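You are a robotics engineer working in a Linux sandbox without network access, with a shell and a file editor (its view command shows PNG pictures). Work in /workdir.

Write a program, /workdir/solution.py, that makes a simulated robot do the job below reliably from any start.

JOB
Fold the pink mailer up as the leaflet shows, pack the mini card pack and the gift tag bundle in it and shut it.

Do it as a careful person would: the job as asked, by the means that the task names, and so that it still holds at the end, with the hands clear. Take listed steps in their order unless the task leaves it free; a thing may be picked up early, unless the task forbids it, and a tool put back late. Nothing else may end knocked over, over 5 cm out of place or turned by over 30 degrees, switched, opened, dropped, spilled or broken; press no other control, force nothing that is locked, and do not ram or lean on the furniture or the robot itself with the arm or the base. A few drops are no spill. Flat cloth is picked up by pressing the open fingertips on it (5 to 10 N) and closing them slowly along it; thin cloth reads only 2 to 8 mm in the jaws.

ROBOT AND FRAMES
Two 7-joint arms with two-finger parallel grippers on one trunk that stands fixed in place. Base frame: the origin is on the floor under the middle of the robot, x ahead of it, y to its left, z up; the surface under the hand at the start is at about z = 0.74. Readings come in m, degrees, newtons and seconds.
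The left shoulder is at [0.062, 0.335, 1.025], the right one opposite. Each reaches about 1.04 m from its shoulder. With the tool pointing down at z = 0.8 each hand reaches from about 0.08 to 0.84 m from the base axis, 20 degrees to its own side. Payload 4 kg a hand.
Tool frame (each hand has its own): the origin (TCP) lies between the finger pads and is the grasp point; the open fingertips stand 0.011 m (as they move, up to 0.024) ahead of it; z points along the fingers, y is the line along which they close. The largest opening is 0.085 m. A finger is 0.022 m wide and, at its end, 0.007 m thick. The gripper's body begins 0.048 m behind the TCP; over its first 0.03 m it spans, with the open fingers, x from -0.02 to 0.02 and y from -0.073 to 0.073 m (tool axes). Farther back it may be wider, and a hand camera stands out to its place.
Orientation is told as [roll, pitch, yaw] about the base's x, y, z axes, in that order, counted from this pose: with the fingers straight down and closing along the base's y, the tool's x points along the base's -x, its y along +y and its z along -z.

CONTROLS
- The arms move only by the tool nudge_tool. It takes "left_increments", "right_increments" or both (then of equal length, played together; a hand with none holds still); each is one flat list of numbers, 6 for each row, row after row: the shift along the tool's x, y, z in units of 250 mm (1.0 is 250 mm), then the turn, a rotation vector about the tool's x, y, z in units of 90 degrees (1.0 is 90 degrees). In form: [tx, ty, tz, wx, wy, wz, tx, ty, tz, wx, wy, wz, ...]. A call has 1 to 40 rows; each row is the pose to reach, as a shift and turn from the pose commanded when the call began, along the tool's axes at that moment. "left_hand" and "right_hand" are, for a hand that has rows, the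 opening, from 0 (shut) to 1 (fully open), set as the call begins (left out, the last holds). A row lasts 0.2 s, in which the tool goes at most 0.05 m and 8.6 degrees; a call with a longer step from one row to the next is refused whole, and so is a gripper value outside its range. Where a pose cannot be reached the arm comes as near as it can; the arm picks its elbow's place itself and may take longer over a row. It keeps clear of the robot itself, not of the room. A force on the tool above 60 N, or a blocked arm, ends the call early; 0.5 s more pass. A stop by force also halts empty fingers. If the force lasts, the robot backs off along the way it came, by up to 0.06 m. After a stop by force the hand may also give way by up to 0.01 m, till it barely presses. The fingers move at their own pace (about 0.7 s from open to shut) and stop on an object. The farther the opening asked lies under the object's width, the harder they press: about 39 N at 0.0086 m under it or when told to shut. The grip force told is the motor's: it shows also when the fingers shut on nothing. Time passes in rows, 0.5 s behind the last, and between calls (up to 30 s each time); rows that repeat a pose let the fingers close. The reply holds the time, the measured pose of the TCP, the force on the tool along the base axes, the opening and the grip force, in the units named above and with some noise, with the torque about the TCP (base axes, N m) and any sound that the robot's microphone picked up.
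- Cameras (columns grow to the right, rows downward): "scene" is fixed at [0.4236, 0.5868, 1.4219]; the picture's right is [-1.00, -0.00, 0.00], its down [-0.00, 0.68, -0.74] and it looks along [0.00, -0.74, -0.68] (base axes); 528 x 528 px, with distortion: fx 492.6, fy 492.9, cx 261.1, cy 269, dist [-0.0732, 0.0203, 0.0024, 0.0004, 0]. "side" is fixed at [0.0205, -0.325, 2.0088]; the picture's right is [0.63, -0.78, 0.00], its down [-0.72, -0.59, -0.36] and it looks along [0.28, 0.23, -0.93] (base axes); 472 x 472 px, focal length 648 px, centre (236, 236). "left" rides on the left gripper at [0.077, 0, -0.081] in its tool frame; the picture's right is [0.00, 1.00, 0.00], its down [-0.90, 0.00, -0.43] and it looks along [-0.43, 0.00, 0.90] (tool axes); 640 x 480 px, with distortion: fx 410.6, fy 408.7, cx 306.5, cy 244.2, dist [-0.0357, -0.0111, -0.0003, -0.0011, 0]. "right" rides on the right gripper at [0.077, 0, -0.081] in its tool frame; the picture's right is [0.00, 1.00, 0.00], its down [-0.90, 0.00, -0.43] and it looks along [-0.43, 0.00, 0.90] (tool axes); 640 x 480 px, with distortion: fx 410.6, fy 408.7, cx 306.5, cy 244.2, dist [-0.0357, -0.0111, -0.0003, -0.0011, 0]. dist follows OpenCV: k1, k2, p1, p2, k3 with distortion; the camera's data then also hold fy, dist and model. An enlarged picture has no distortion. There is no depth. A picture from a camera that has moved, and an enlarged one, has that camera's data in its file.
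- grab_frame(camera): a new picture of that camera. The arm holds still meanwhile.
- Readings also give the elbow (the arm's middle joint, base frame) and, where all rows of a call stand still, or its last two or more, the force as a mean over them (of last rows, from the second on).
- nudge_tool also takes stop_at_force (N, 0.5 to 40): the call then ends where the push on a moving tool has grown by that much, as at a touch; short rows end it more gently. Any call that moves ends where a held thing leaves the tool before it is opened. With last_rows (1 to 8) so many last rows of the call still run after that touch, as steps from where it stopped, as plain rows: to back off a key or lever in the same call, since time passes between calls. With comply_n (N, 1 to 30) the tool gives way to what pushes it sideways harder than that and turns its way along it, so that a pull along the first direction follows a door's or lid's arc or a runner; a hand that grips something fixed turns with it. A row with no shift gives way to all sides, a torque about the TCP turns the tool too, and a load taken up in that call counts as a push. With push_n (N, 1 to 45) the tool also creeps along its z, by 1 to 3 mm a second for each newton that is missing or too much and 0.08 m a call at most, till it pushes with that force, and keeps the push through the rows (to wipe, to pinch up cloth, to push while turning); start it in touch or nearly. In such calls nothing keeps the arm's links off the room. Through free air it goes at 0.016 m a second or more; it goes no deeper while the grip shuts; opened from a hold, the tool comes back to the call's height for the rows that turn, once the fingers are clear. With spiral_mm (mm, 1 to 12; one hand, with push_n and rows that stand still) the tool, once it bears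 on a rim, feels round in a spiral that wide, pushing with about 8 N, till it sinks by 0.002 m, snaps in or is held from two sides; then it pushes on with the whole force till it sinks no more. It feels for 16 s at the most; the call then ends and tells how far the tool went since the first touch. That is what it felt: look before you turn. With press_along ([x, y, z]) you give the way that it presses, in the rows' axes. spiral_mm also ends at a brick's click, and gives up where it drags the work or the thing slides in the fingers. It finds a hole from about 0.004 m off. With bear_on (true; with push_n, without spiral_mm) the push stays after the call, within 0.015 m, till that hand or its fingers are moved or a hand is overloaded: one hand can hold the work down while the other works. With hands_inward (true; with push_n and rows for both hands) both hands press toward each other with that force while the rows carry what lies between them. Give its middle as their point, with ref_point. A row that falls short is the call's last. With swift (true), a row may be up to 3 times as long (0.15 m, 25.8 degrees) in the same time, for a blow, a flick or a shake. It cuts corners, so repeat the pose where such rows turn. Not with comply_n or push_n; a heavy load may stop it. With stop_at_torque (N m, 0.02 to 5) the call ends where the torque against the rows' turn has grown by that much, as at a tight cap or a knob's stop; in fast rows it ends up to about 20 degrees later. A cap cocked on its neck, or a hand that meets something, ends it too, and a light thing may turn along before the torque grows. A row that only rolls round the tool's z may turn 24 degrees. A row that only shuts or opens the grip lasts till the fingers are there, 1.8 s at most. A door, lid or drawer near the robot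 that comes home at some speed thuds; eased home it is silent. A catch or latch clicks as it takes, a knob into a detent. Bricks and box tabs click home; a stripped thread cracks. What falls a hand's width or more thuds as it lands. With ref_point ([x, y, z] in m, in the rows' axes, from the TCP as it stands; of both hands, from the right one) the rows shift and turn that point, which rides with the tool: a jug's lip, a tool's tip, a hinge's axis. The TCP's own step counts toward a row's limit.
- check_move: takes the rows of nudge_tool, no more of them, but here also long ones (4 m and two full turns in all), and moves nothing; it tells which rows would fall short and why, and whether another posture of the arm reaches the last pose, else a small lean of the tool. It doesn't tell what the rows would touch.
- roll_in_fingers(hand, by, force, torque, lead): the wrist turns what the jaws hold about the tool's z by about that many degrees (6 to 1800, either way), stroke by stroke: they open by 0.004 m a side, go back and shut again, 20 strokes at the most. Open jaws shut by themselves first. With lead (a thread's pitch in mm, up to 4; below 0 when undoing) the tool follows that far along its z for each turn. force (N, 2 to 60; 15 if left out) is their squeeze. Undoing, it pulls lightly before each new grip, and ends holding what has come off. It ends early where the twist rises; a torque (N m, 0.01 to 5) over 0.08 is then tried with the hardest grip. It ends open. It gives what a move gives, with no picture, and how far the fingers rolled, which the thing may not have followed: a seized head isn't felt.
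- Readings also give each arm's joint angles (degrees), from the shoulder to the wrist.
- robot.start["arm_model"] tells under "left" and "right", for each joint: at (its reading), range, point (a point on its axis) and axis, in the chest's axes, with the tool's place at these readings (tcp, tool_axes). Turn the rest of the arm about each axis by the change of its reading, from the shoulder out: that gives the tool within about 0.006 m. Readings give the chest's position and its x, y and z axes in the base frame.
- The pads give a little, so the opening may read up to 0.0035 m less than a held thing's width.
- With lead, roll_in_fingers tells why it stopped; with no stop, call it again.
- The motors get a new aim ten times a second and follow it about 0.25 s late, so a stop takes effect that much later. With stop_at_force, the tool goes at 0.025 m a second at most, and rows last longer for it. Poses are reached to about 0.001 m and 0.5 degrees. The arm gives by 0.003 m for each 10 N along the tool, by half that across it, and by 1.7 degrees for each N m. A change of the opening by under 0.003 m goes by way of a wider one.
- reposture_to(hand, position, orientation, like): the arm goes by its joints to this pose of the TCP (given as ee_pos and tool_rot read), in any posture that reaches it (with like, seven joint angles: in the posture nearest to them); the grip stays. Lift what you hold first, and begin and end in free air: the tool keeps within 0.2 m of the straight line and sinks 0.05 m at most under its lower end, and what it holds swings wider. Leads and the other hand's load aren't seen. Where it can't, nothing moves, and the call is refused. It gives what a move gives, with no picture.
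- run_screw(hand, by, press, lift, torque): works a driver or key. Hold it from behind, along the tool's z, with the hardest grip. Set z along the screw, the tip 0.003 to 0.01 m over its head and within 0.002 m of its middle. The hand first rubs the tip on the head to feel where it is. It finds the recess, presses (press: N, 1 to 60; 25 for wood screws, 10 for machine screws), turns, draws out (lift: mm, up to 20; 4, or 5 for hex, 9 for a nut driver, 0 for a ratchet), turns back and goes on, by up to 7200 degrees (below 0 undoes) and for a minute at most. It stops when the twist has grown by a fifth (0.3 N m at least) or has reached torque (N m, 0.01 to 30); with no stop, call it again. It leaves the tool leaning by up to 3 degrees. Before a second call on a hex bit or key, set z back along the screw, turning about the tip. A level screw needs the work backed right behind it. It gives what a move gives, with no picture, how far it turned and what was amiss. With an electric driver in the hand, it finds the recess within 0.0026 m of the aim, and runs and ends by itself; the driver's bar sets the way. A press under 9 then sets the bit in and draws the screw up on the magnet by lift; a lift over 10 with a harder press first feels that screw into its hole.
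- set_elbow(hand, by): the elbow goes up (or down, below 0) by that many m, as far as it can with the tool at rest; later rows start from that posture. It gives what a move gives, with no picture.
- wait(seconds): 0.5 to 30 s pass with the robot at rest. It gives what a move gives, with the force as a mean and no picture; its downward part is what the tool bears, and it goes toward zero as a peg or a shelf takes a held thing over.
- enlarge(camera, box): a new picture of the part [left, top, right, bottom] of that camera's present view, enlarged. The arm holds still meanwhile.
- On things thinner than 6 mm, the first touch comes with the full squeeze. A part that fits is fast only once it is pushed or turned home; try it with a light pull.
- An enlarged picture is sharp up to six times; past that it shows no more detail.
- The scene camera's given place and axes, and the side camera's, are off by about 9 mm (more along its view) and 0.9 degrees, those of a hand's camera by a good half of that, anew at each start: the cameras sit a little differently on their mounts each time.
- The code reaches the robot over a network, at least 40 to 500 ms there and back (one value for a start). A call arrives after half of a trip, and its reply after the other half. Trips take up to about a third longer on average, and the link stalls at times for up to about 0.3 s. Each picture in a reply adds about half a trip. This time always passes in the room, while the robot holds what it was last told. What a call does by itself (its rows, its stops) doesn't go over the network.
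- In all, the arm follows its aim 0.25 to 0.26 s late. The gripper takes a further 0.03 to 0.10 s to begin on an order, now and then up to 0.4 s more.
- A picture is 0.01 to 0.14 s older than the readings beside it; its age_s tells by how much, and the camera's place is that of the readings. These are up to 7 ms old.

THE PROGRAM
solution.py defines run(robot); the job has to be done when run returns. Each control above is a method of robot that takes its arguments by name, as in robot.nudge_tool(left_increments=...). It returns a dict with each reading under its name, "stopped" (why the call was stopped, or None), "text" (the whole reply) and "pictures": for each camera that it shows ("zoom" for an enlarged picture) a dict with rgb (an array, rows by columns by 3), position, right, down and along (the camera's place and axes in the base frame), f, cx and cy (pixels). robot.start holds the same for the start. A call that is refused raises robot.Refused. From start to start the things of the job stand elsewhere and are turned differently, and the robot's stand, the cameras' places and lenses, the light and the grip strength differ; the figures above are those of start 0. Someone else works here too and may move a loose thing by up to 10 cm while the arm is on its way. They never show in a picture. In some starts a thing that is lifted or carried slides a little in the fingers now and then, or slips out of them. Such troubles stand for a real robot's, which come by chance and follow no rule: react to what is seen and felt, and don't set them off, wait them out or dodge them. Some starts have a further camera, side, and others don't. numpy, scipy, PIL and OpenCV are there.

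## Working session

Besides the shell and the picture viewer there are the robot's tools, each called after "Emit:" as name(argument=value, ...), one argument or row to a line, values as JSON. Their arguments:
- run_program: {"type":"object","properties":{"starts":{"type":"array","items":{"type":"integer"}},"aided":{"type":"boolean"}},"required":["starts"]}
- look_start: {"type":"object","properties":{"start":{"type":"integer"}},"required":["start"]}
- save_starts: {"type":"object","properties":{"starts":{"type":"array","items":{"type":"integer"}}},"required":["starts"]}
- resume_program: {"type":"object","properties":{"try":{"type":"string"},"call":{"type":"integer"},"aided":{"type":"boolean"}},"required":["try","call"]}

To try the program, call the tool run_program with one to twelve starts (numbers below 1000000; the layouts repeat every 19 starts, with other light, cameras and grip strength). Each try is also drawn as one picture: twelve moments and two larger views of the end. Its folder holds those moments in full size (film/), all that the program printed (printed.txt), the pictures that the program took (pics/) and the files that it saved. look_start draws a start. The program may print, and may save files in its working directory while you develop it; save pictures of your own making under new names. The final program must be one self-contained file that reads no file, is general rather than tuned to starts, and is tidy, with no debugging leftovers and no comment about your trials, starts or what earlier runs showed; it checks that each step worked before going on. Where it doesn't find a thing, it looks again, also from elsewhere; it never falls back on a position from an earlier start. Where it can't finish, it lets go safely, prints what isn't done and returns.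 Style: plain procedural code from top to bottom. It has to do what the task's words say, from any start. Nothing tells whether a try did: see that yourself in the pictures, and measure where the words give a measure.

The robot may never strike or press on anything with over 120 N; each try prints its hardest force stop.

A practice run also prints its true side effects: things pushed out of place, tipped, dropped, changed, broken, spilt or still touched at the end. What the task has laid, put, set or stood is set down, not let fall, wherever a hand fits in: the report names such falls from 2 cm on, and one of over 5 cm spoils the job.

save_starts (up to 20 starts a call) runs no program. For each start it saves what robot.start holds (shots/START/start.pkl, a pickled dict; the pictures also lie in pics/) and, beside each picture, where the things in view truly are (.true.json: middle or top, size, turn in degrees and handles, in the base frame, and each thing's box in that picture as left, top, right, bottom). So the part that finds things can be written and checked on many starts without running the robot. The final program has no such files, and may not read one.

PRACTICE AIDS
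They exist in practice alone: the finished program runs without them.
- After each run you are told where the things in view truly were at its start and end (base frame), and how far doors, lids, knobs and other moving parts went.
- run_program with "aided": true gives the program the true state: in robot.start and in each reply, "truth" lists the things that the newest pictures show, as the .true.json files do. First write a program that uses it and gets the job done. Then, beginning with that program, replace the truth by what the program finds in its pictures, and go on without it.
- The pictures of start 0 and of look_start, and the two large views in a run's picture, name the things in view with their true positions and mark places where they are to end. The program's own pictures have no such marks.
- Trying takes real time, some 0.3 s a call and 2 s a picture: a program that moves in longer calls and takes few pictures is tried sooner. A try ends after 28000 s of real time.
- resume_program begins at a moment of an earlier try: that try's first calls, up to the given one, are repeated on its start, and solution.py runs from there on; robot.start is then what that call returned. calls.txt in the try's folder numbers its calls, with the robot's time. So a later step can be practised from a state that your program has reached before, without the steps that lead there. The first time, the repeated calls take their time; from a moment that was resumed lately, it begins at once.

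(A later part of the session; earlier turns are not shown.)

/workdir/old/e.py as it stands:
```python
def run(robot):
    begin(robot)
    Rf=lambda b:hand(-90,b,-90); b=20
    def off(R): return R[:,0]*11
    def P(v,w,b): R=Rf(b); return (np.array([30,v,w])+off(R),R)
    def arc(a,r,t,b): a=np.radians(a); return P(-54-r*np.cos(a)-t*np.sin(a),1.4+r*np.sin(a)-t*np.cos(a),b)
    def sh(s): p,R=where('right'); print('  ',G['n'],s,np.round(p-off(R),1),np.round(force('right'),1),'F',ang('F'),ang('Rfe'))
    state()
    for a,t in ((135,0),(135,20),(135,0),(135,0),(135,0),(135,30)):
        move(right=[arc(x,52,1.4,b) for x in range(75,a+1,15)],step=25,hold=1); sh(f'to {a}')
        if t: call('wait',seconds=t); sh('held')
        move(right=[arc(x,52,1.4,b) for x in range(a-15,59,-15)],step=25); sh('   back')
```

```bash
cd /workdir && cat a_motion.py
```

```text
"""Fold the pink mailer, pack the two items in it and shut it.

Lengths are in mm and angles in degrees. The mailer's frame has u across it, v toward its lid and w up.
A hand's pose is (a, v, w, twist, out, back): the place of its fingertips, with a counted toward the hand's
own side, so that one path serves both hands; then its twist about the fingers, and how far the wrist
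leans outward and toward the lid.
"""
import re

import cv2
import numpy as np
from scipy.ndimage import map_coordinates
from scipy.optimize import least_squares
from scipy.spatial.transform import Rotation

HANDS = ("left", "right")
SIDE = {"left": -1, "right": 1}
OTHER = {"left": "right", "right": "left"}
U, V, W = np.eye(3)
CARD = 2.8
GIVE = 0.5
S = {}


class Failed(Exception):
    """A step that could not be done."""


def attempts(trouble, count=3):
    """Counts the tries at a step and gives up after the last."""
    yield from range(count)
    raise Failed(trouble)


# ---------------------------------------------------------------- motion

def turn(axis, degrees):
    return Rotation.from_rotvec(np.asarray(axis, float) * np.radians(degrees)).as_matrix()


def sin(degrees):
    return np.sin(np.radians(degrees))


def cos(degrees):
    return np.cos(np.radians(degrees))


def wrap(degrees, period=360):
    return (degrees + period / 2) % period - period / 2


def tip_ahead(gap):
    """How far the fingertips stand ahead of the TCP."""
    return np.sqrt(57.5 ** 2 - (gap / 2 - 5.7) ** 2) - 33.2


def axes_of(pose):
    """Tool axes of a pose, on the hand's own side."""
    twist, out, back = pose[3:]
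    upright = np.array([[0, -1, 0], [-1, 0, 0], [0, 0, -1.0]])
    return turn([-back, out, 0], 1) @ turn(W, -twist) @ upright


def at(point, twist, out=0, back=0, x=0, y=0):
    """The pose that puts the fingertips' point (x, y) at the given place."""
    pose = np.array([*point, twist, out, back], float)
    pose[:3] -= axes_of(pose) @ [x, y, 0]
    return pose


def shifted(pose, *shift):
    return pose + np.r_[shift, np.zeros(6 - len(shift))]


def frame_axes(hand):
    return turn(W, S["frame"][3]) @ np.diag([SIDE[hand], 1, 1])


def to_tool(hand, pose):
    """TCP and tool axes in the base frame."""
    axes = frame_axes(hand) @ axes_of(pose) @ np.diag([1, SIDE[hand], 1])
    tip = S["frame"][:3] + frame_axes(hand) @ pose[:3]
    return tip - axes[:, 2] * tip_ahead(S["gap"][hand]), axes


def to_pose(hand, tcp, axes):
    tip = frame_axes(hand).T @ (tcp + axes[:, 2] * tip_ahead(S["gap"][hand]) - S["frame"][:3])
    axes = frame_axes(hand).T @ axes
    wrist = -axes[:, 2]
    lean = wrist[:2] * np.degrees(np.arccos(min(wrist[2], 1))) / max(np.hypot(*wrist[:2]), 1e-9)
    camera = turn([lean[1], -lean[0], 0], 1) @ axes[:, 0]
    twist = (np.degrees(np.arctan2(-camera[0], -camera[1])) + 50) % 360 - 50
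    return np.r_[tip, twist, lean]


def measured(hand):
    reply = S["reply"]
    axes = Rotation.from_euler("xyz", reply[hand + "_tool_rot"], degrees=True).as_matrix() @ np.diag([-1, 1, -1])
    return np.array(reply[hand + "_ee_pos"]) * 1000, axes


def where(hand):
    return to_pose(hand, *measured(hand))


def aim(hand):
    return to_pose(hand, *S["aim"][hand])


def force(hand):
    return frame_axes(hand).T @ np.array(S["reply"][hand + "_ft_force"])


def width(hand):
    return S["reply"][hand + "_gripper_width"] * 1000


def call(name, **arguments):
    reply = getattr(S["robot"], name)(**arguments)
    if "left_ee_pos" in reply:
        S["reply"] = reply
    S["clicks"] += "".join(re.findall("heard:.*", reply["text"])).count("click")
    return reply


def move(paths, gaps=None, step=45, rest=0, press=None, **options):
    """Lead the hands through their lists of poses together; tell whether they got to the end."""
    paths = dict(paths)
    for hand in paths:
        if hand in S["loaded"] and np.linalg.norm(force(hand)) < 2.2:
            S["aim"][hand] = measured(hand)
            S["loaded"].discard(hand)
    for hand, gap in (gaps or {}).items():
        paths.setdefault(hand, [aim(hand)])
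        S["gap"][hand] = gap
        options[hand + "_hand"] = gap / 85
    rows = {hand: [S["aim"][hand]] for hand in paths}
    for i in range(max(len(path) for path in paths.values())):
        legs = {hand: (to_pose(hand, *rows[hand][-1]), np.asarray(path[min(i, len(path) - 1)], float))
                for hand, path in paths.items()}
        count = 1
        for hand, (a, b) in legs.items():
            tools = [to_tool(hand, a + (b - a) * t) for t in np.linspace(0, 1, 9)]
            for (p, first), (q, second) in zip(tools, tools[1:]):
                angle = np.degrees(Rotation.from_matrix(first.T @ second).magnitude())
                count = max(count, int(8 * max(np.linalg.norm(q - p) / step, angle / 8.2)) + 1)
        for hand, (a, b) in legs.items():
            rows[hand] += [to_tool(hand, a + (b - a) * (j + 1) / count) for j in range(count)]
    rows = {hand: row[1:] + row[-1:] * rest for hand, row in rows.items()}
    for first in range(0, len(rows[hand]), 40):
        arguments = dict(options)
        for hand in rows:
            origin, axes = S["aim"][hand]
            part = rows[hand][first:first + 40]
            arguments[hand + "_increments"] = [
                float(value) for p, turned in part
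                for value in np.r_[axes.T @ (p - origin) / 250,
                                   Rotation.from_matrix(axes.T @ turned).as_rotvec() / (np.pi / 2)]]
            if press is not None:
                arguments["press_along"] = [float(value) for value in axes.T @ frame_axes(hand) @ press]
            S["aim"][hand] = part[-1]
        reply = call("nudge_tool", **arguments)
        short = bool(reply["stopped"]) or "out of reach" in reply["text"]
        slipped = re.search(r"row (\d+).*left the tool", reply["text"])
        if short or "push_n" in options:
            for hand in HANDS if slipped else rows:
                tcp, axes = measured(hand)
                S["aim"][hand] = tcp - GIVE * np.array(reply[hand + "_ft_force"]), axes
                S["loaded"].add(hand)
        if slipped and not S["carrying"]:
            left = {hand: [to_pose(hand, *row) for row in rows[hand][first + int(slipped[1]) - 1:]] for hand in rows}
            return move(left, step=step, press=press, **options)
        if short:
            return False
    return True


def use_frame(frame):
    S["frame"] = np.array(frame, float)


def table_frame():
    use_frame([0, 0, S["box"][2], -90])


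def over(hand, point, height, twist=0, out=0, back=0):
    """The pose above a point of the table, in the table's frame."""
    return np.array([-point[1] * SIDE[hand], point[0], height, twist, out, back], float)


def reposture(hand, pose, like):
    """Go to a pose by the joints, so that the arm is in a known posture."""
    tcp, axes = to_tool(hand, pose)
    angles = Rotation.from_matrix(axes @ np.diag([-1, 1, -1])).as_euler("xyz", degrees=True)
    try:
        call("reposture_to", hand=hand, position=(tcp / 1000).tolist(), orientation=angles.tolist(), like=like)
    except S["robot"].Refused:
        return False
    S["aim"][hand] = measured(hand)
    S["loaded"].add(hand)
    return True


def begin(robot):
    S.clear()
    S.update(robot=robot, reply=robot.start, loaded=set(), carrying=None, clicks=0, folds={}, box=np.array([470, 80, 740, 0.0]),
             mount={hand: np.zeros(6) for hand in HANDS}, items={}, packing=False, locked=[])
    table_frame()
    S["gap"] = {hand: max(0, width(hand)) for hand in HANDS}
    S["aim"] = {hand: measured(hand) for hand in HANDS}
```

```bash
cd /workdir && cat d_job.py
```

```text
# ---------------------------------------------------------------- the job

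def lay_out():
    """Find everything, make room, and lay the mailer square before the robot."""
    get_ready()
    survey()
    clear_the_middle()
    get_ready()
    square_up()
    get_ready()
    calibrate()


def fold_back_wall():
    for attempt in attempts("the back wall would not lift off the table", 5):
        locate(HANDS)
        if square_up(2.5):
            get_ready()
            locate(HANDS)
        start_front_wall()
        locate(HANDS, "front")
        if S["folds"]["front"] > 7:
            raise_back_wall()
            locate(["left"], "back")
            if S["folds"]["back"] > 30:
                break
        get_ready()
    for attempt in attempts("the back wall would not stay up"):
        overfold_back_wall()
        get_ready()
        locate(HANDS, "back")
        if S["folds"]["back"] > 78:
            break


def fold_front_wall():
    bring_within_reach()
    for attempt in attempts("the front wall would not stay up"):
        raise_front_wall()
        locate(["right"], "front", "back")
        if S["folds"]["front"] > 78:
            break


def ears_in(hand):
    locate([hand], "back", "front", hand + " front ear", hand + " back ear")
    return min(S["folds"][hand + " front ear"], S["folds"][hand + " back ear"]) > 76


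def fold_all_ears():
    for attempt in attempts("the right ears would not stay in"):
        fold_ears("right")
        if ears_in("right"):
            break
    grip_front_wall("right")
    let_up("left", 10)
    move({"left": [(170, -10, 70, 0, 30, 0)]})
    locate(["left"], "back")
    for attempt in attempts("the left ears would not stay in"):
        fold_ears("left")
        straighten_back_wall()
        if ears_in("left") and S["folds"]["back"] > 82:
            break


def fold_side(hand):
    """Fold and latch one side wall while the other hand holds the front wall."""
    for attempt in attempts("the %s side would not lift off the table" % hand):
        raise_side(hand)
        locate([hand], hand + " inner")
        if S["folds"][hand + " inner"] > 14:
            break
    S["clicks"] = 0
    for attempt in attempts("the %s side did not latch" % hand, 5):
        if attempt:
            crease_strip(hand)
            roll_side_again(hand)
        else:
            roll_side(hand)
        if latch_side(hand):
            break
    move({hand: [(190, -20, 120, 0, 25, 0)]})
    S["folds"].update({hand + part: 90 for part in (" outer", " top", " inner")})
    S["locked"] += [hand + " front ear", hand + " back ear", hand + " top"]
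    leave_front_wall(OTHER[hand])
    get_ready()
    locate(HANDS, hand + " outer", hand + " inner")
    if S["folds"][hand + " outer"] < 84:
        raise Failed("the %s side did not stay up" % hand)
    S["folds"].update({hand + " outer": 90, hand + " inner": 88})
    S["locked"] += [hand + " outer", hand + " inner"]


def fold_both_sides():
    fold_side("left")
    grip_front_wall("left")
    locate(["right"], "back")
    fold_side("right")


def draw_box(hand, y):
    """Draw the box by its front wall to this place across the table."""
    grip_front_wall(hand)
    grip = aim(hand)
    S["box"] = np.array([WORK_X, y, S["box"][2], -90])
    use_frame(S["box"])
    move({hand: [grip]}, step=10)
    leave_front_wall(hand)


def fetch_box():
    """Find the box and, if it has shifted, draw it back."""
    for attempt in attempts("the box could not be brought within reach"):
        get_ready()
        locate(HANDS, "back")
        if within_reach():
            return
        draw_box("left" if S["box"][1] > 0 else "right", 0)


def in_box(name):
    """The item's place and turn in the mailer's frame."""
    place = S["items"][name]
    return np.r_[turn(W, S["box"][3]).T @ (place[:3] - S["box"][:3]), wrap(place[3] - S["box"][3] - 90, 180)]


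def in_fingers(hand, name):
    """How far the held item lies toward the hand's camera from the fingertips; None if it isn't seen."""
    view, (tcp, axes) = look(hand), measured(hand)
    upright = axes @ np.diag([1, -1, -1])
    view.update(place=upright.T @ (view["place"] - tcp), axes=upright.T @ view["axes"])
    seen = find_item(view, ITEMS[name], -tip_ahead(width(hand)) - 8)
    return None if seen is None else seen[0]


def lower_in(hand, name):
    """Lower the held item till it lies flat; tell whether it is still held and down in the box."""
    bottom = np.r_[aim(hand)[:2], 7, aim(hand)[3:]]
    move({hand: [bottom]}, step=5, stop_at_force=4)
    if holds(hand, name) and 23 < where(hand)[2] < 52:
        move({hand: [bottom]}, gaps={hand: ITEMS[name]["width"] - 3}, step=5, stop_at_force=10)
    return holds(hand, name) and where(hand)[2] < 42


def carry_in(hand, name, place):
    """Bring the held item low to the box's side, lift it over the wall and set it down inside."""
    if not (move({hand: [(170, -7, aim(hand)[2], 0, 0, 0)]}, step=30) and holds(hand, name)):
        return False
    offset = in_fingers(hand, name)
    v = 3 + (-10 if offset is None else offset)
    if not (move({hand: [(165, v, 92, 0, 0, 0), (place, v, 92, 0, -12, 0)]}, step=30) and holds(hand, name)):
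        return False
    if lower_in(hand, name):
        return True
    if holds(hand, name):
        move({hand: [(place, v, 125, 0, -12, 0), (190, v, 125, 0, 0, 0), (260, v, 55, 0, 0, 0)]},
             gaps={hand: ITEMS[name]["width"] - 8}, step=30)
        lower_in(hand, name)
    return False


def reseat(hand, name, place):
    """Take hold of an item that fell into the box and set it down properly."""
    u, v, _, skew = in_box(name)
    for aside, along in ((0, -10), (2, 0), (-2, -10)):
        grip = at((u * SIDE[hand] + aside, v, 13), -SIDE[hand] * np.clip(skew, -40, 40), -9, 0, x=along)
        move({hand: [np.r_[grip[:2], max(aim(hand)[2], 45), grip[3:]], shifted(grip, 0, 0, 30)]},
             gaps={hand: ITEMS[name]["width"] + 7}, step=20)
        move({hand: [grip]}, step=5, stop_at_force=8)
        if where(hand)[2] < 16:
            move({hand: [shifted(grip, 0, 0, -2.5)]}, gaps={hand: ITEMS[name]["width"] - 8}, rest=2)
            S["carrying"] = hand
            move({hand: [shifted(grip, 0, 0, 22), at((place, 3, 35), 0, -9, 0, x=along)]}, step=10)
            lower_in(hand, name)
            break
        let_up(hand, 20)
    let_go(hand, name, 9, (0, 0, 80))


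def lies_inside(hand, name):
    """Look into the box from above for an item that lies within its walls."""
    locate([hand], "back")
    move({hand: [(40, -25, 150, 0, 0, 0)]}, rest=1)
    seen = find_item(look(hand), ITEMS[name], S["box"][2] + CARD)
    if seen is None:
        return False
    S["items"][name] = seen
    u, v, _, skew = in_box(name)
    return np.all(np.abs([u, v]) + np.abs(turn(W, skew)[:2, :2]) @ [ITEMS[name]["width"] / 2, 42] < [85, 58])


def make_room(name):
    """Where an item lies close by the box, draw the box away from it."""
    hand = hand_for(name)
    if abs(in_box(name)[0]) < 240:
        locate([OTHER[hand]], "back")
        draw_box(OTHER[hand], np.clip(S["items"][name][1] + 250 * SIDE[hand], -150, 150))
        move({OTHER[hand]: [ASIDE]})


def put_in(name, place):
    """Put an item into the open box, this far to its hand's side of the middle."""
    for attempt in attempts("the %s could not be put into the box" % name, 6):
        make_room(name)
        hand = pick(name)
        locate([OTHER[hand]], "back")
        move({OTHER[hand]: [ASIDE]})
        set_down = carry_in(hand, name, place)
        let_go(hand, name, 9, (0, 0, 80))
        inside = lies_inside(hand, name)
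        if inside and not set_down:
            reseat(hand, name, place)
            inside = lies_inside(hand, name)
        move({hand: [ASIDE]})
        if inside:
            return
        seek(name)


def pack():
    S["packing"] = True
    move({hand: [ASIDE] for hand in HANDS})
    put_in("mini card pack", 34)
    put_in("gift tag bundle", 38)


def steady_box(hand):
    """See to it that this hand holds the box down by its side wall, and look at it with the other."""
    for attempt in attempts("the box could not be held down"):
        if attempt or not within_reach():
            leave_side_wall(hand)
            fetch_box()
        if not bears_down(hand):
            hold_side_wall(hand)
        locate([OTHER[hand]], "lid")
        if bears_down(hand) and abs(where(hand)[0] - 82) < 6:
            return


def fold_tuck_flap():
    for attempt in attempts("the tuck flap would not stay folded"):
        fetch_box()
        grip_lid("left")
        locate(["right"])
        if 1 < width("left") < 6:
            fold_tuck("right")
        leave_lid("left")
        locate(HANDS, "lid", "tuck", pose=AT_LID)
        if S["folds"]["tuck"] > 40:
            break


def fold_lid_wing(hand):
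    for attempt in attempts("the %s wing would not stay folded" % hand):
        steady_box(OTHER[hand])
        fold_wing(hand)
        leave_side_wall(OTHER[hand])
        locate(HANDS, "lid", hand + " wing")
        if S["folds"][hand + " wing"] > 85 - 3 * attempt:
            break


def lid_angle():
    return S["folds"]["back"] + S["folds"]["lid"] - 90


def shut():
    fold_tuck_flap()
    fold_lid_wing("right")
    fold_lid_wing("left")
    S["locked"] += ["left wing", "right wing"]
    for attempt in attempts("the lid did not stay shut", 4):
        steady_box("right")
        if lid_angle() < 72 and lead_lid("left"):
            close_lid("left")
        home = lid_angle() >= 72 and press_lid("left")
        leave_side_wall("right")
        locate(HANDS, "lid", "tuck", pose=SIDELONG)
        if home and lid_angle() > 83:
            break


def stand_back():
    """Set down what is carried, let go of the mailer and take both hands away."""
    carrier, S["carrying"] = S["carrying"], None
    if carrier:
        move({carrier: [np.r_[aim(carrier)[:2], 0, aim(carrier)[3:]]]}, step=10, stop_at_force=4)
    move({}, gaps={hand: min(85, max(0, width(hand)) + 20) for hand in HANDS})
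    get_ready()


def run(robot):
    begin(robot)
    steps = [("lay the mailer out", lay_out), ("fold the back wall", fold_back_wall), ("fold the front wall", fold_front_wall),
             ("fold the ears in", fold_all_ears), ("fold the side walls", fold_both_sides), ("pack the items", pack),
             ("shut the lid", shut)]
    try:
        while steps:
            steps[0][1]()
            del steps[0]
    except (Failed, robot.Refused) as trouble:
        print("Stopped: %s. Not done: %s." % (trouble, ", ".join(name for name, _ in steps)))
    try:
        stand_back()
    except (Failed, robot.Refused) as trouble:
        print("The hands may not be clear: %s." % trouble)
    if not steps:
        print("The mailer is folded, packed and shut.")
```

```bash
cd /workdir && ls runs | tail -15; ls runs/082_start310 runs/082_start310/film; ls runs/082_start310/pics | tail -20; sed -n 175,215p runs/082_start310/calls.txt | cut -c1-260; cat dev.py; cat e.py; cat mkr; cat rec.py
```

```text
079_start3
080_start3
081_start3
082_start300
082_start301
082_start302
082_start303
082_start304
082_start305
082_start306
082_start307
082_start308
082_start309
082_start310
082_start311
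runs/082_start310:
calls.txt
film
film.png
pics
printed.txt
solution.py

runs/082_start310/film:
00_0s.png
01_26s.png
02_53s.png
03_78s.png
04_105s.png
05_134s.png
06_178s.png
07_226s.png
08_281s.png
09_349s.png
10_434s.png
11_530s.png
127_left.json
127_left.png
128_right.json
128_right.png
148_left.json
148_left.png
165_left.json
165_left.png
166_right.json
166_right.png
179_right.json
179_right.png
187_right.json
187_right.png
194_left.json
194_left.png
206_left.json
206_left.png
217_left.json
217_left.png
175 338.8 s nudge_tool
176 340.3 s nudge_tool
177 341.8 s nudge_tool
178 342.8 s nudge_tool
179 344.5 s nudge_tool
180 346.2 s nudge_tool
181 346.3 s grab_frame
182 348.6 s nudge_tool
183 351.7 s nudge_tool
184 353.1 s nudge_tool
185 357.8 s nudge_tool
186 359.4 s nudge_tool
187 360.8 s nudge_tool
188 362.1 s nudge_tool
189 363.5 s nudge_tool
190 366.8 s nudge_tool
191 370.0 s nudge_tool
192 371.3 s nudge_tool
193 374.8 s nudge_tool
194 376.3 s nudge_tool
195 384.9 s wait
196 388.1 s nudge_tool
197 389.4 s nudge_tool
198 391.1 s nudge_tool
199 392.4 s nudge_tool
200 394.9 s nudge_tool
201 396.0 s nudge_tool
202 397.1 s nudge_tool
203 398.3 s nudge_tool
204 399.2 s nudge_tool
205 402.4 s nudge_tool
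206 405.7 s nudge_tool
207 407.0 s nudge_tool
208 410.5 s nudge_tool
209 411.9 s nudge_tool
210 420.6 s wait
211 423.9 s nudge_tool
212 425.1 s nudge_tool
213 426.8 s nudge_tool
214 427.7 s nudge_tool
215 430.3 s nudge_tool

# ---- dev hooks
import pickle
np.set_printoptions(suppress=True,linewidth=200)
LOG=[]; KEPT={}; T={}; TRACE=[]
def log(*a):
    LOG.append(' '.join(str(x) for x in a).replace(', ',' ')); open('log.txt','w').write(' | '.join(LOG).replace('  ',' ')+'\n')
SH={'front wall':'F','back wall':'B','lid':'lid','tuck flap':'tuck'}
for _s in('left','right'):
    for _a,_b in(('front ear','fe'),('back ear','be'),('outer wall','o'),('wall top','t'),('inner wall','i'),('lid wing','w')): SH[_s+' '+_a]=_s[0].upper()+_b
def note(t):
    if t: T.clear()
    for x in (t['things'] if isinstance(t,dict) else t or []): T[x['name'].replace('pink mailer ','')]=x
def angles(): return {SH[n]:T[n]['now'] for n in SH if n in T}
_call=call
def call(name,**k):
    r=_call(name,**k); S['n']=S.get('n',0)+1; note(r.get('truth'))
    odd=[l for l in r['text'].split('\n') if not any(l.startswith(s) for s in('clock','left_','right_','chest','left joints','right joints'))]
    odd=[o for o in odd if 'as was asked' not in o and 'stops so far' not in o]
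    if odd and odd[0].startswith('heard: click click') and len(odd)==1: PEND.append('cc')
    elif odd and name not in('grab_frame','enlarge'): log('   !',S['n'],[o[:48] if o.startswith('stopped in') and 'as was asked' in o else o[:200] for o in odd])
    if name!='nudge_tool': keep()
    return r
def keep():
    KEPT[S['n']]=pickle.dumps({k:v for k,v in S.items() if k not in('robot','reply')}); pickle.dump(KEPT,open('kept.pkl','wb'))
    TRACE.append(dict(n=S['n'],box=S['box'].copy(),folds=dict(S['folds']),mount=dict(S['mount']),T=dict(T),frame=S['frame'].copy(),tool={h:measured(h) for h in HANDS},gap={h:width(h) for h in HANDS},A=angles(),F={h:force(h) for h in HANDS},q={h:S['reply'][h+'_joint angles'] for h in HANDS})); pickle.dump(TRACE,open('trace.pkl','wb'))
_move=move
def move(paths,*a,**k):
    ok=_move(paths,*a,**k); keep()
    if S.get('verbose',False): show('',[h for h in HANDS if h in paths or h in (k.get('gaps') or {})])
    return ok
LAST={}
def show(tag='',hs=HANDS):
    s=f"{S['n']:3d} {S['reply']['clock']:.0f}s {tag}"
    for h in hs:
        p=where(h); s+=f" {h[0].upper()}{np.round(p[:3],1).tolist()}{np.round(p[3:]).astype(int).tolist()} F{np.round(force(h),1).tolist()}"+(f" g{width(h):.0f}" if S['gap'][h] or width(h)>0.5 else '')
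    A=angles(); s+=' '+' '.join(f'{n}={v:.0f}' for n,v in A.items() if abs(v-LAST.get(n,0))>0.9); LAST.update({n:v for n,v in A.items() if abs(v-LAST.get(n,0))>0.9})
    log(s)
def state(cam='side'):
    if cam: call('grab_frame',camera=cam)
    s=' '.join(f'{n}={v:.0f}' for n,v in angles().items() if abs(v)>0.9); m=T.get('pink mailer')
    if m: s+=f" | box {np.round(frame_axes('right').T@(np.array(m['centre'])*1000-S['frame'][:3])).tolist()} yaw {m['yaw']} tilt {m['tilt']}"
    log(S['n'],'   STATE',s)
def true_frame(cam='side'):
    import geo_panels
def reframe(cam='side'):
    if cam: call('grab_frame',camera=cam)
    P={'right inner wall':(183.1,0),'left inner wall':(-183.1,0),'right outer wall':(118,0),'left outer wall':(-118,0),'right wall top':(151,0),'left wall top':(-151,0),'back wall':(0,83.5),'lid':(0,165.4),'tuck flap':(0,243.6),'left back ear':(-108.6,82.1),'right back ear':(108.6,82.1),'pink mailer':(0,0),'left lid wing':(-98.6,166),'right lid wing':(98.6,166)}
    a=[P[k] for k in P if k in T and T[k]['centre'][2]<0.7435]; b=[T[k]['centre'][:2] for k in P if k in T and T[k]['centre'][2]<0.7435]
    Q={'front wall':(0,-54),'back wall':(0,54),'right outer wall':(88.3,0),'left outer wall':(-88.3,0)}
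    a+=[Q[k] for k in Q if k in T]; b+=[T[k]['pivot'][:2] for k in Q if k in T]
    a=np.array(a)@[1,1j]; b=np.array(b)@[1000,1000j]
    if len(a)<3: m=T['pink mailer']; S['frame']=np.array([m['centre'][0]*1000,m['centre'][1]*1000,740,m['yaw']])
    else:
        e=((b-b.mean())*np.conj(a-a.mean())).sum(); e/=abs(e); o=b.mean()-e*a.mean(); S['frame']=np.array([o.real,o.imag,740,np.degrees(np.angle(e))])
    log(S['n'],'   frame',S['frame'].round(1).tolist(),len(a)); keep()
def snap(box,cam='scene'): return call('enlarge',camera=cam,box=box)
def start(robot):
    if 'left_ee_pos' not in robot.start: robot.start.update({k:v for k,v in robot.wait(seconds=0.5).items() if k!='pictures'}); extra=1
    else: extra=0
    begin(robot); S['side']='side' in robot.start.get('pictures',{}); S['n']=0; note(robot.start.get('truth'))
    if RESUME: S.update(pickle.loads(RESUME))
    S['n']+=extra

def true_box():
    P={'right inner wall':(183.1,0),'left inner wall':(-183.1,0),'right outer wall':(118,0),'left outer wall':(-118,0),'right wall top':(151,0),'left wall top':(-151,0),'back wall':(0,83.5),'lid':(0,165.4),'tuck flap':(0,243.6),'left back ear':(-108.6,82.1),'right back ear':(108.6,82.1),'pink mailer':(0,0),'left lid wing':(-98.6,166),'right lid wing':(98.6,166)}
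    a=[P[k] for k in P if k in T and T[k]['centre'][2]<0.7425]; b=[T[k]['centre'][:2] for k in P if k in T and T[k]['centre'][2]<0.7425]
    Q={'front wall':(0,-54),'back wall':(0,54),'right outer wall':(88.3,0),'left outer wall':(-88.3,0)}
    a+=[Q[k] for k in Q if k in T]; b+=[T[k]['pivot'][:2] for k in Q if k in T]
    if len(a)<2: return np.full(4,np.nan)
    a=np.array(a)@[1,1j]; b=np.array(b)@[1000,1000j]
    e=((b-b.mean())*np.conj(a-a.mean())).sum(); e/=abs(e); o=b.mean()-e*a.mean(); return np.array([o.real,o.imag,740,np.degrees(np.angle(e))])
def qs(): return ' '.join(h[0]+str(np.round(S['reply'][h+'_joint angles']).astype(int).tolist()) for h in HANDS)
def boxline():
    e=S['box']-true_box(); e[3]=wrap(e[3]); return f"box{S['box'].round(1).tolist()}"+(f" err{e[[0,1,3]].round(1).tolist()}" if T else '')
def traced(name,extra):
    f=globals()[name]
    def g(*a,**k):
        r=f(*a,**k); keep(); log(S['n'],f"{S['reply']['clock']:.0f}s",name,*[np.round(x,0).tolist() if not isinstance(x,(str,tuple,list)) else x if isinstance(x,str) else ''.join(y[0] for y in x) for x in a[:1 if name=='locate' else 3]],extra(r)); return r
    globals()[name]=g
def inbox(p): return None if p is None else np.r_[turn(W,S['box'][3]).T@(p[:3]-S['box'][:3]),wrap(p[3]-S['box'][3],180),p[4]*100].round().astype(int).tolist()
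def tbox(n): return inbox(np.r_[np.array(T[n]['centre'])*1000+W*9,T[n]['yaw'],T[n]['tilt']/100]) if n in T else ''
FN={'front':'F','back':'B','lid':'lid','tuck':'tuck'}
for _s in HANDS:
    for _a,_b in(('fe','front ear'),('be','back ear'),('o','outer'),('t','top'),('i','inner'),('w','wing')): FN[_s+' '+_b]=_s[0].upper()+_a
PREV={}
def foldline():
    A=angles(); o=[]
    for k,v in S['folds'].items():
        t=A.get(FN[k])
        if k not in S['locked'] and (abs(v-PREV.get(k,0))>1.9 or t is not None and abs(t-v)>2.5): PREV[k]=v; o.append(f"{FN[k]}={v:.0f}"+(f"/{t:.0f}" if t is not None and abs(t-v)>1.5 else ''))
    return ' '.join(o)
def boxline():
    e=S['box']-true_box(); e[3]=wrap(e[3]); return f"box{S['box'][[0,1,3]].round().astype(int).tolist()}"+(f" err{e[[0,1,3]].round(1).tolist()}" if T and np.abs(e[[0,1,3]]).max()>1 else '')
def traced(name,extra):
    f=globals()[name]
    def g(*a,**k):
        r=f(*a,**k); keep(); x=extra(r)
        if x is None: PEND.append(''.join(w[:2] for w in name.split('_'))+''.join('.'+y[0] for y in a[:1] if isinstance(y,str)))
        else: log(*PEND,f"{name if name!='locate' else '>'}@{S['n']}",x); PEND.clear()
        return r
    globals()[name]=g
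PEND=[]
traced('survey',lambda r:f"{boxline()} foot {S['foot']:.0f} {[p[[0,1,3]].round().astype(int).tolist() for p in S['items'].values()]}")
traced('calibrate',lambda r:boxline())
traced('square_up',lambda r:boxline())
traced('pick',lambda r:f"w{width(r):.1f} {where(r)[:4].round().astype(int).tolist()}")
traced('seek',lambda r:str([p[[0,1,3]].round().astype(int).tolist() for p in S['items'].values()]))
def moved():
    b=boxline(); p=S.get('pbox'); S['pbox']=S['box'].copy()
    return b if p is None or np.abs(p-S['box']).max()>3 or 'err' in b else ''
traced('locate',lambda r:f"{moved()} m{mismatch(r,S['box'],S['folds'])*100:.0f} {foldline()}")
for _n in 'drag start_front_wall raise_back_wall overfold_back_wall raise_front_wall fold_ears grip_front_wall straighten_back_wall raise_side roll_side crease_strip draw_box latch_side grip_lid fold_tuck fold_wing hold_side_wall lead_lid close_lid fetch_box reseat'.split(): traced(_n,lambda r:None)
traced('in_fingers',lambda r:f"{r} {[tbox(n) for n in ITEMS if n in T]}")
traced('lies_inside',lambda r:f"{r} {[(inbox(S['items'][n])[:4],tbox(n)) for n in ITEMS if n in T and abs(tbox(n)[0])<200]}")
traced('press_lid',lambda r:str(r))
def job(): lay_out(); fold_back_wall(); fold_front_wall(); fold_all_ears(); fold_both_sides(); pack(); shut()
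def run(robot):
    start(robot); hand='right'; name='gift tag bundle'
    locate(['left'],'back'); move({'left':[ASIDE]})
    move({hand: [(170, -7, aim(hand)[2], 0, 0, 0),(165,-7,92,0,0,0),(34,-7,92,0,-11,0)]}, step=30)
    let_go(hand,name,9,(0,0,80)); lies_inside(hand,name); S['verbose']=True
    reseat(hand,name,38); S['verbose']=False; lies_inside(hand,name); log(*PEND,'DONE')
#!/usr/bin/env python3
import glob,pickle
res=open('/workdir/rs.pkl','rb').read()
src=''.join(open(f).read() for f in sorted(glob.glob('/workdir/[a-d]_*.py')))
open('/workdir/solution.py','w').write('RESUME=%r\n'%res+src+open('/workdir/dev.py').read()+open('/workdir/e.py').read())
# rebuild S for a resume of a final-build run: python3 rec.py RUN firstcalibpic lastcalibpic
import sys
exec(open('off.py').read())
d='runs/'+sys.argv[1]
S['mount']={h:np.zeros(6) for h in HANDS}
def V(lo,hi):
    return [make_view(f.split('_')[-1][:-4],load(f),[]) for f in sorted(glob.glob(d+'/pics/*.png')) if lo<=int(f.split('/')[-1][:3])<=hi]
vs=V(int(sys.argv[2]),int(sys.argv[3])); box=np.array([470,0,740,-90.])
box,_,n=fit_box(vs,search_box(vs,box,{},112,30),{},mounts=HANDS,spans=(30,20,10,5,3,3)); print(box,n,S['mount'])
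pickle.dump(S['mount'],open('mount.pkl','wb'))
```

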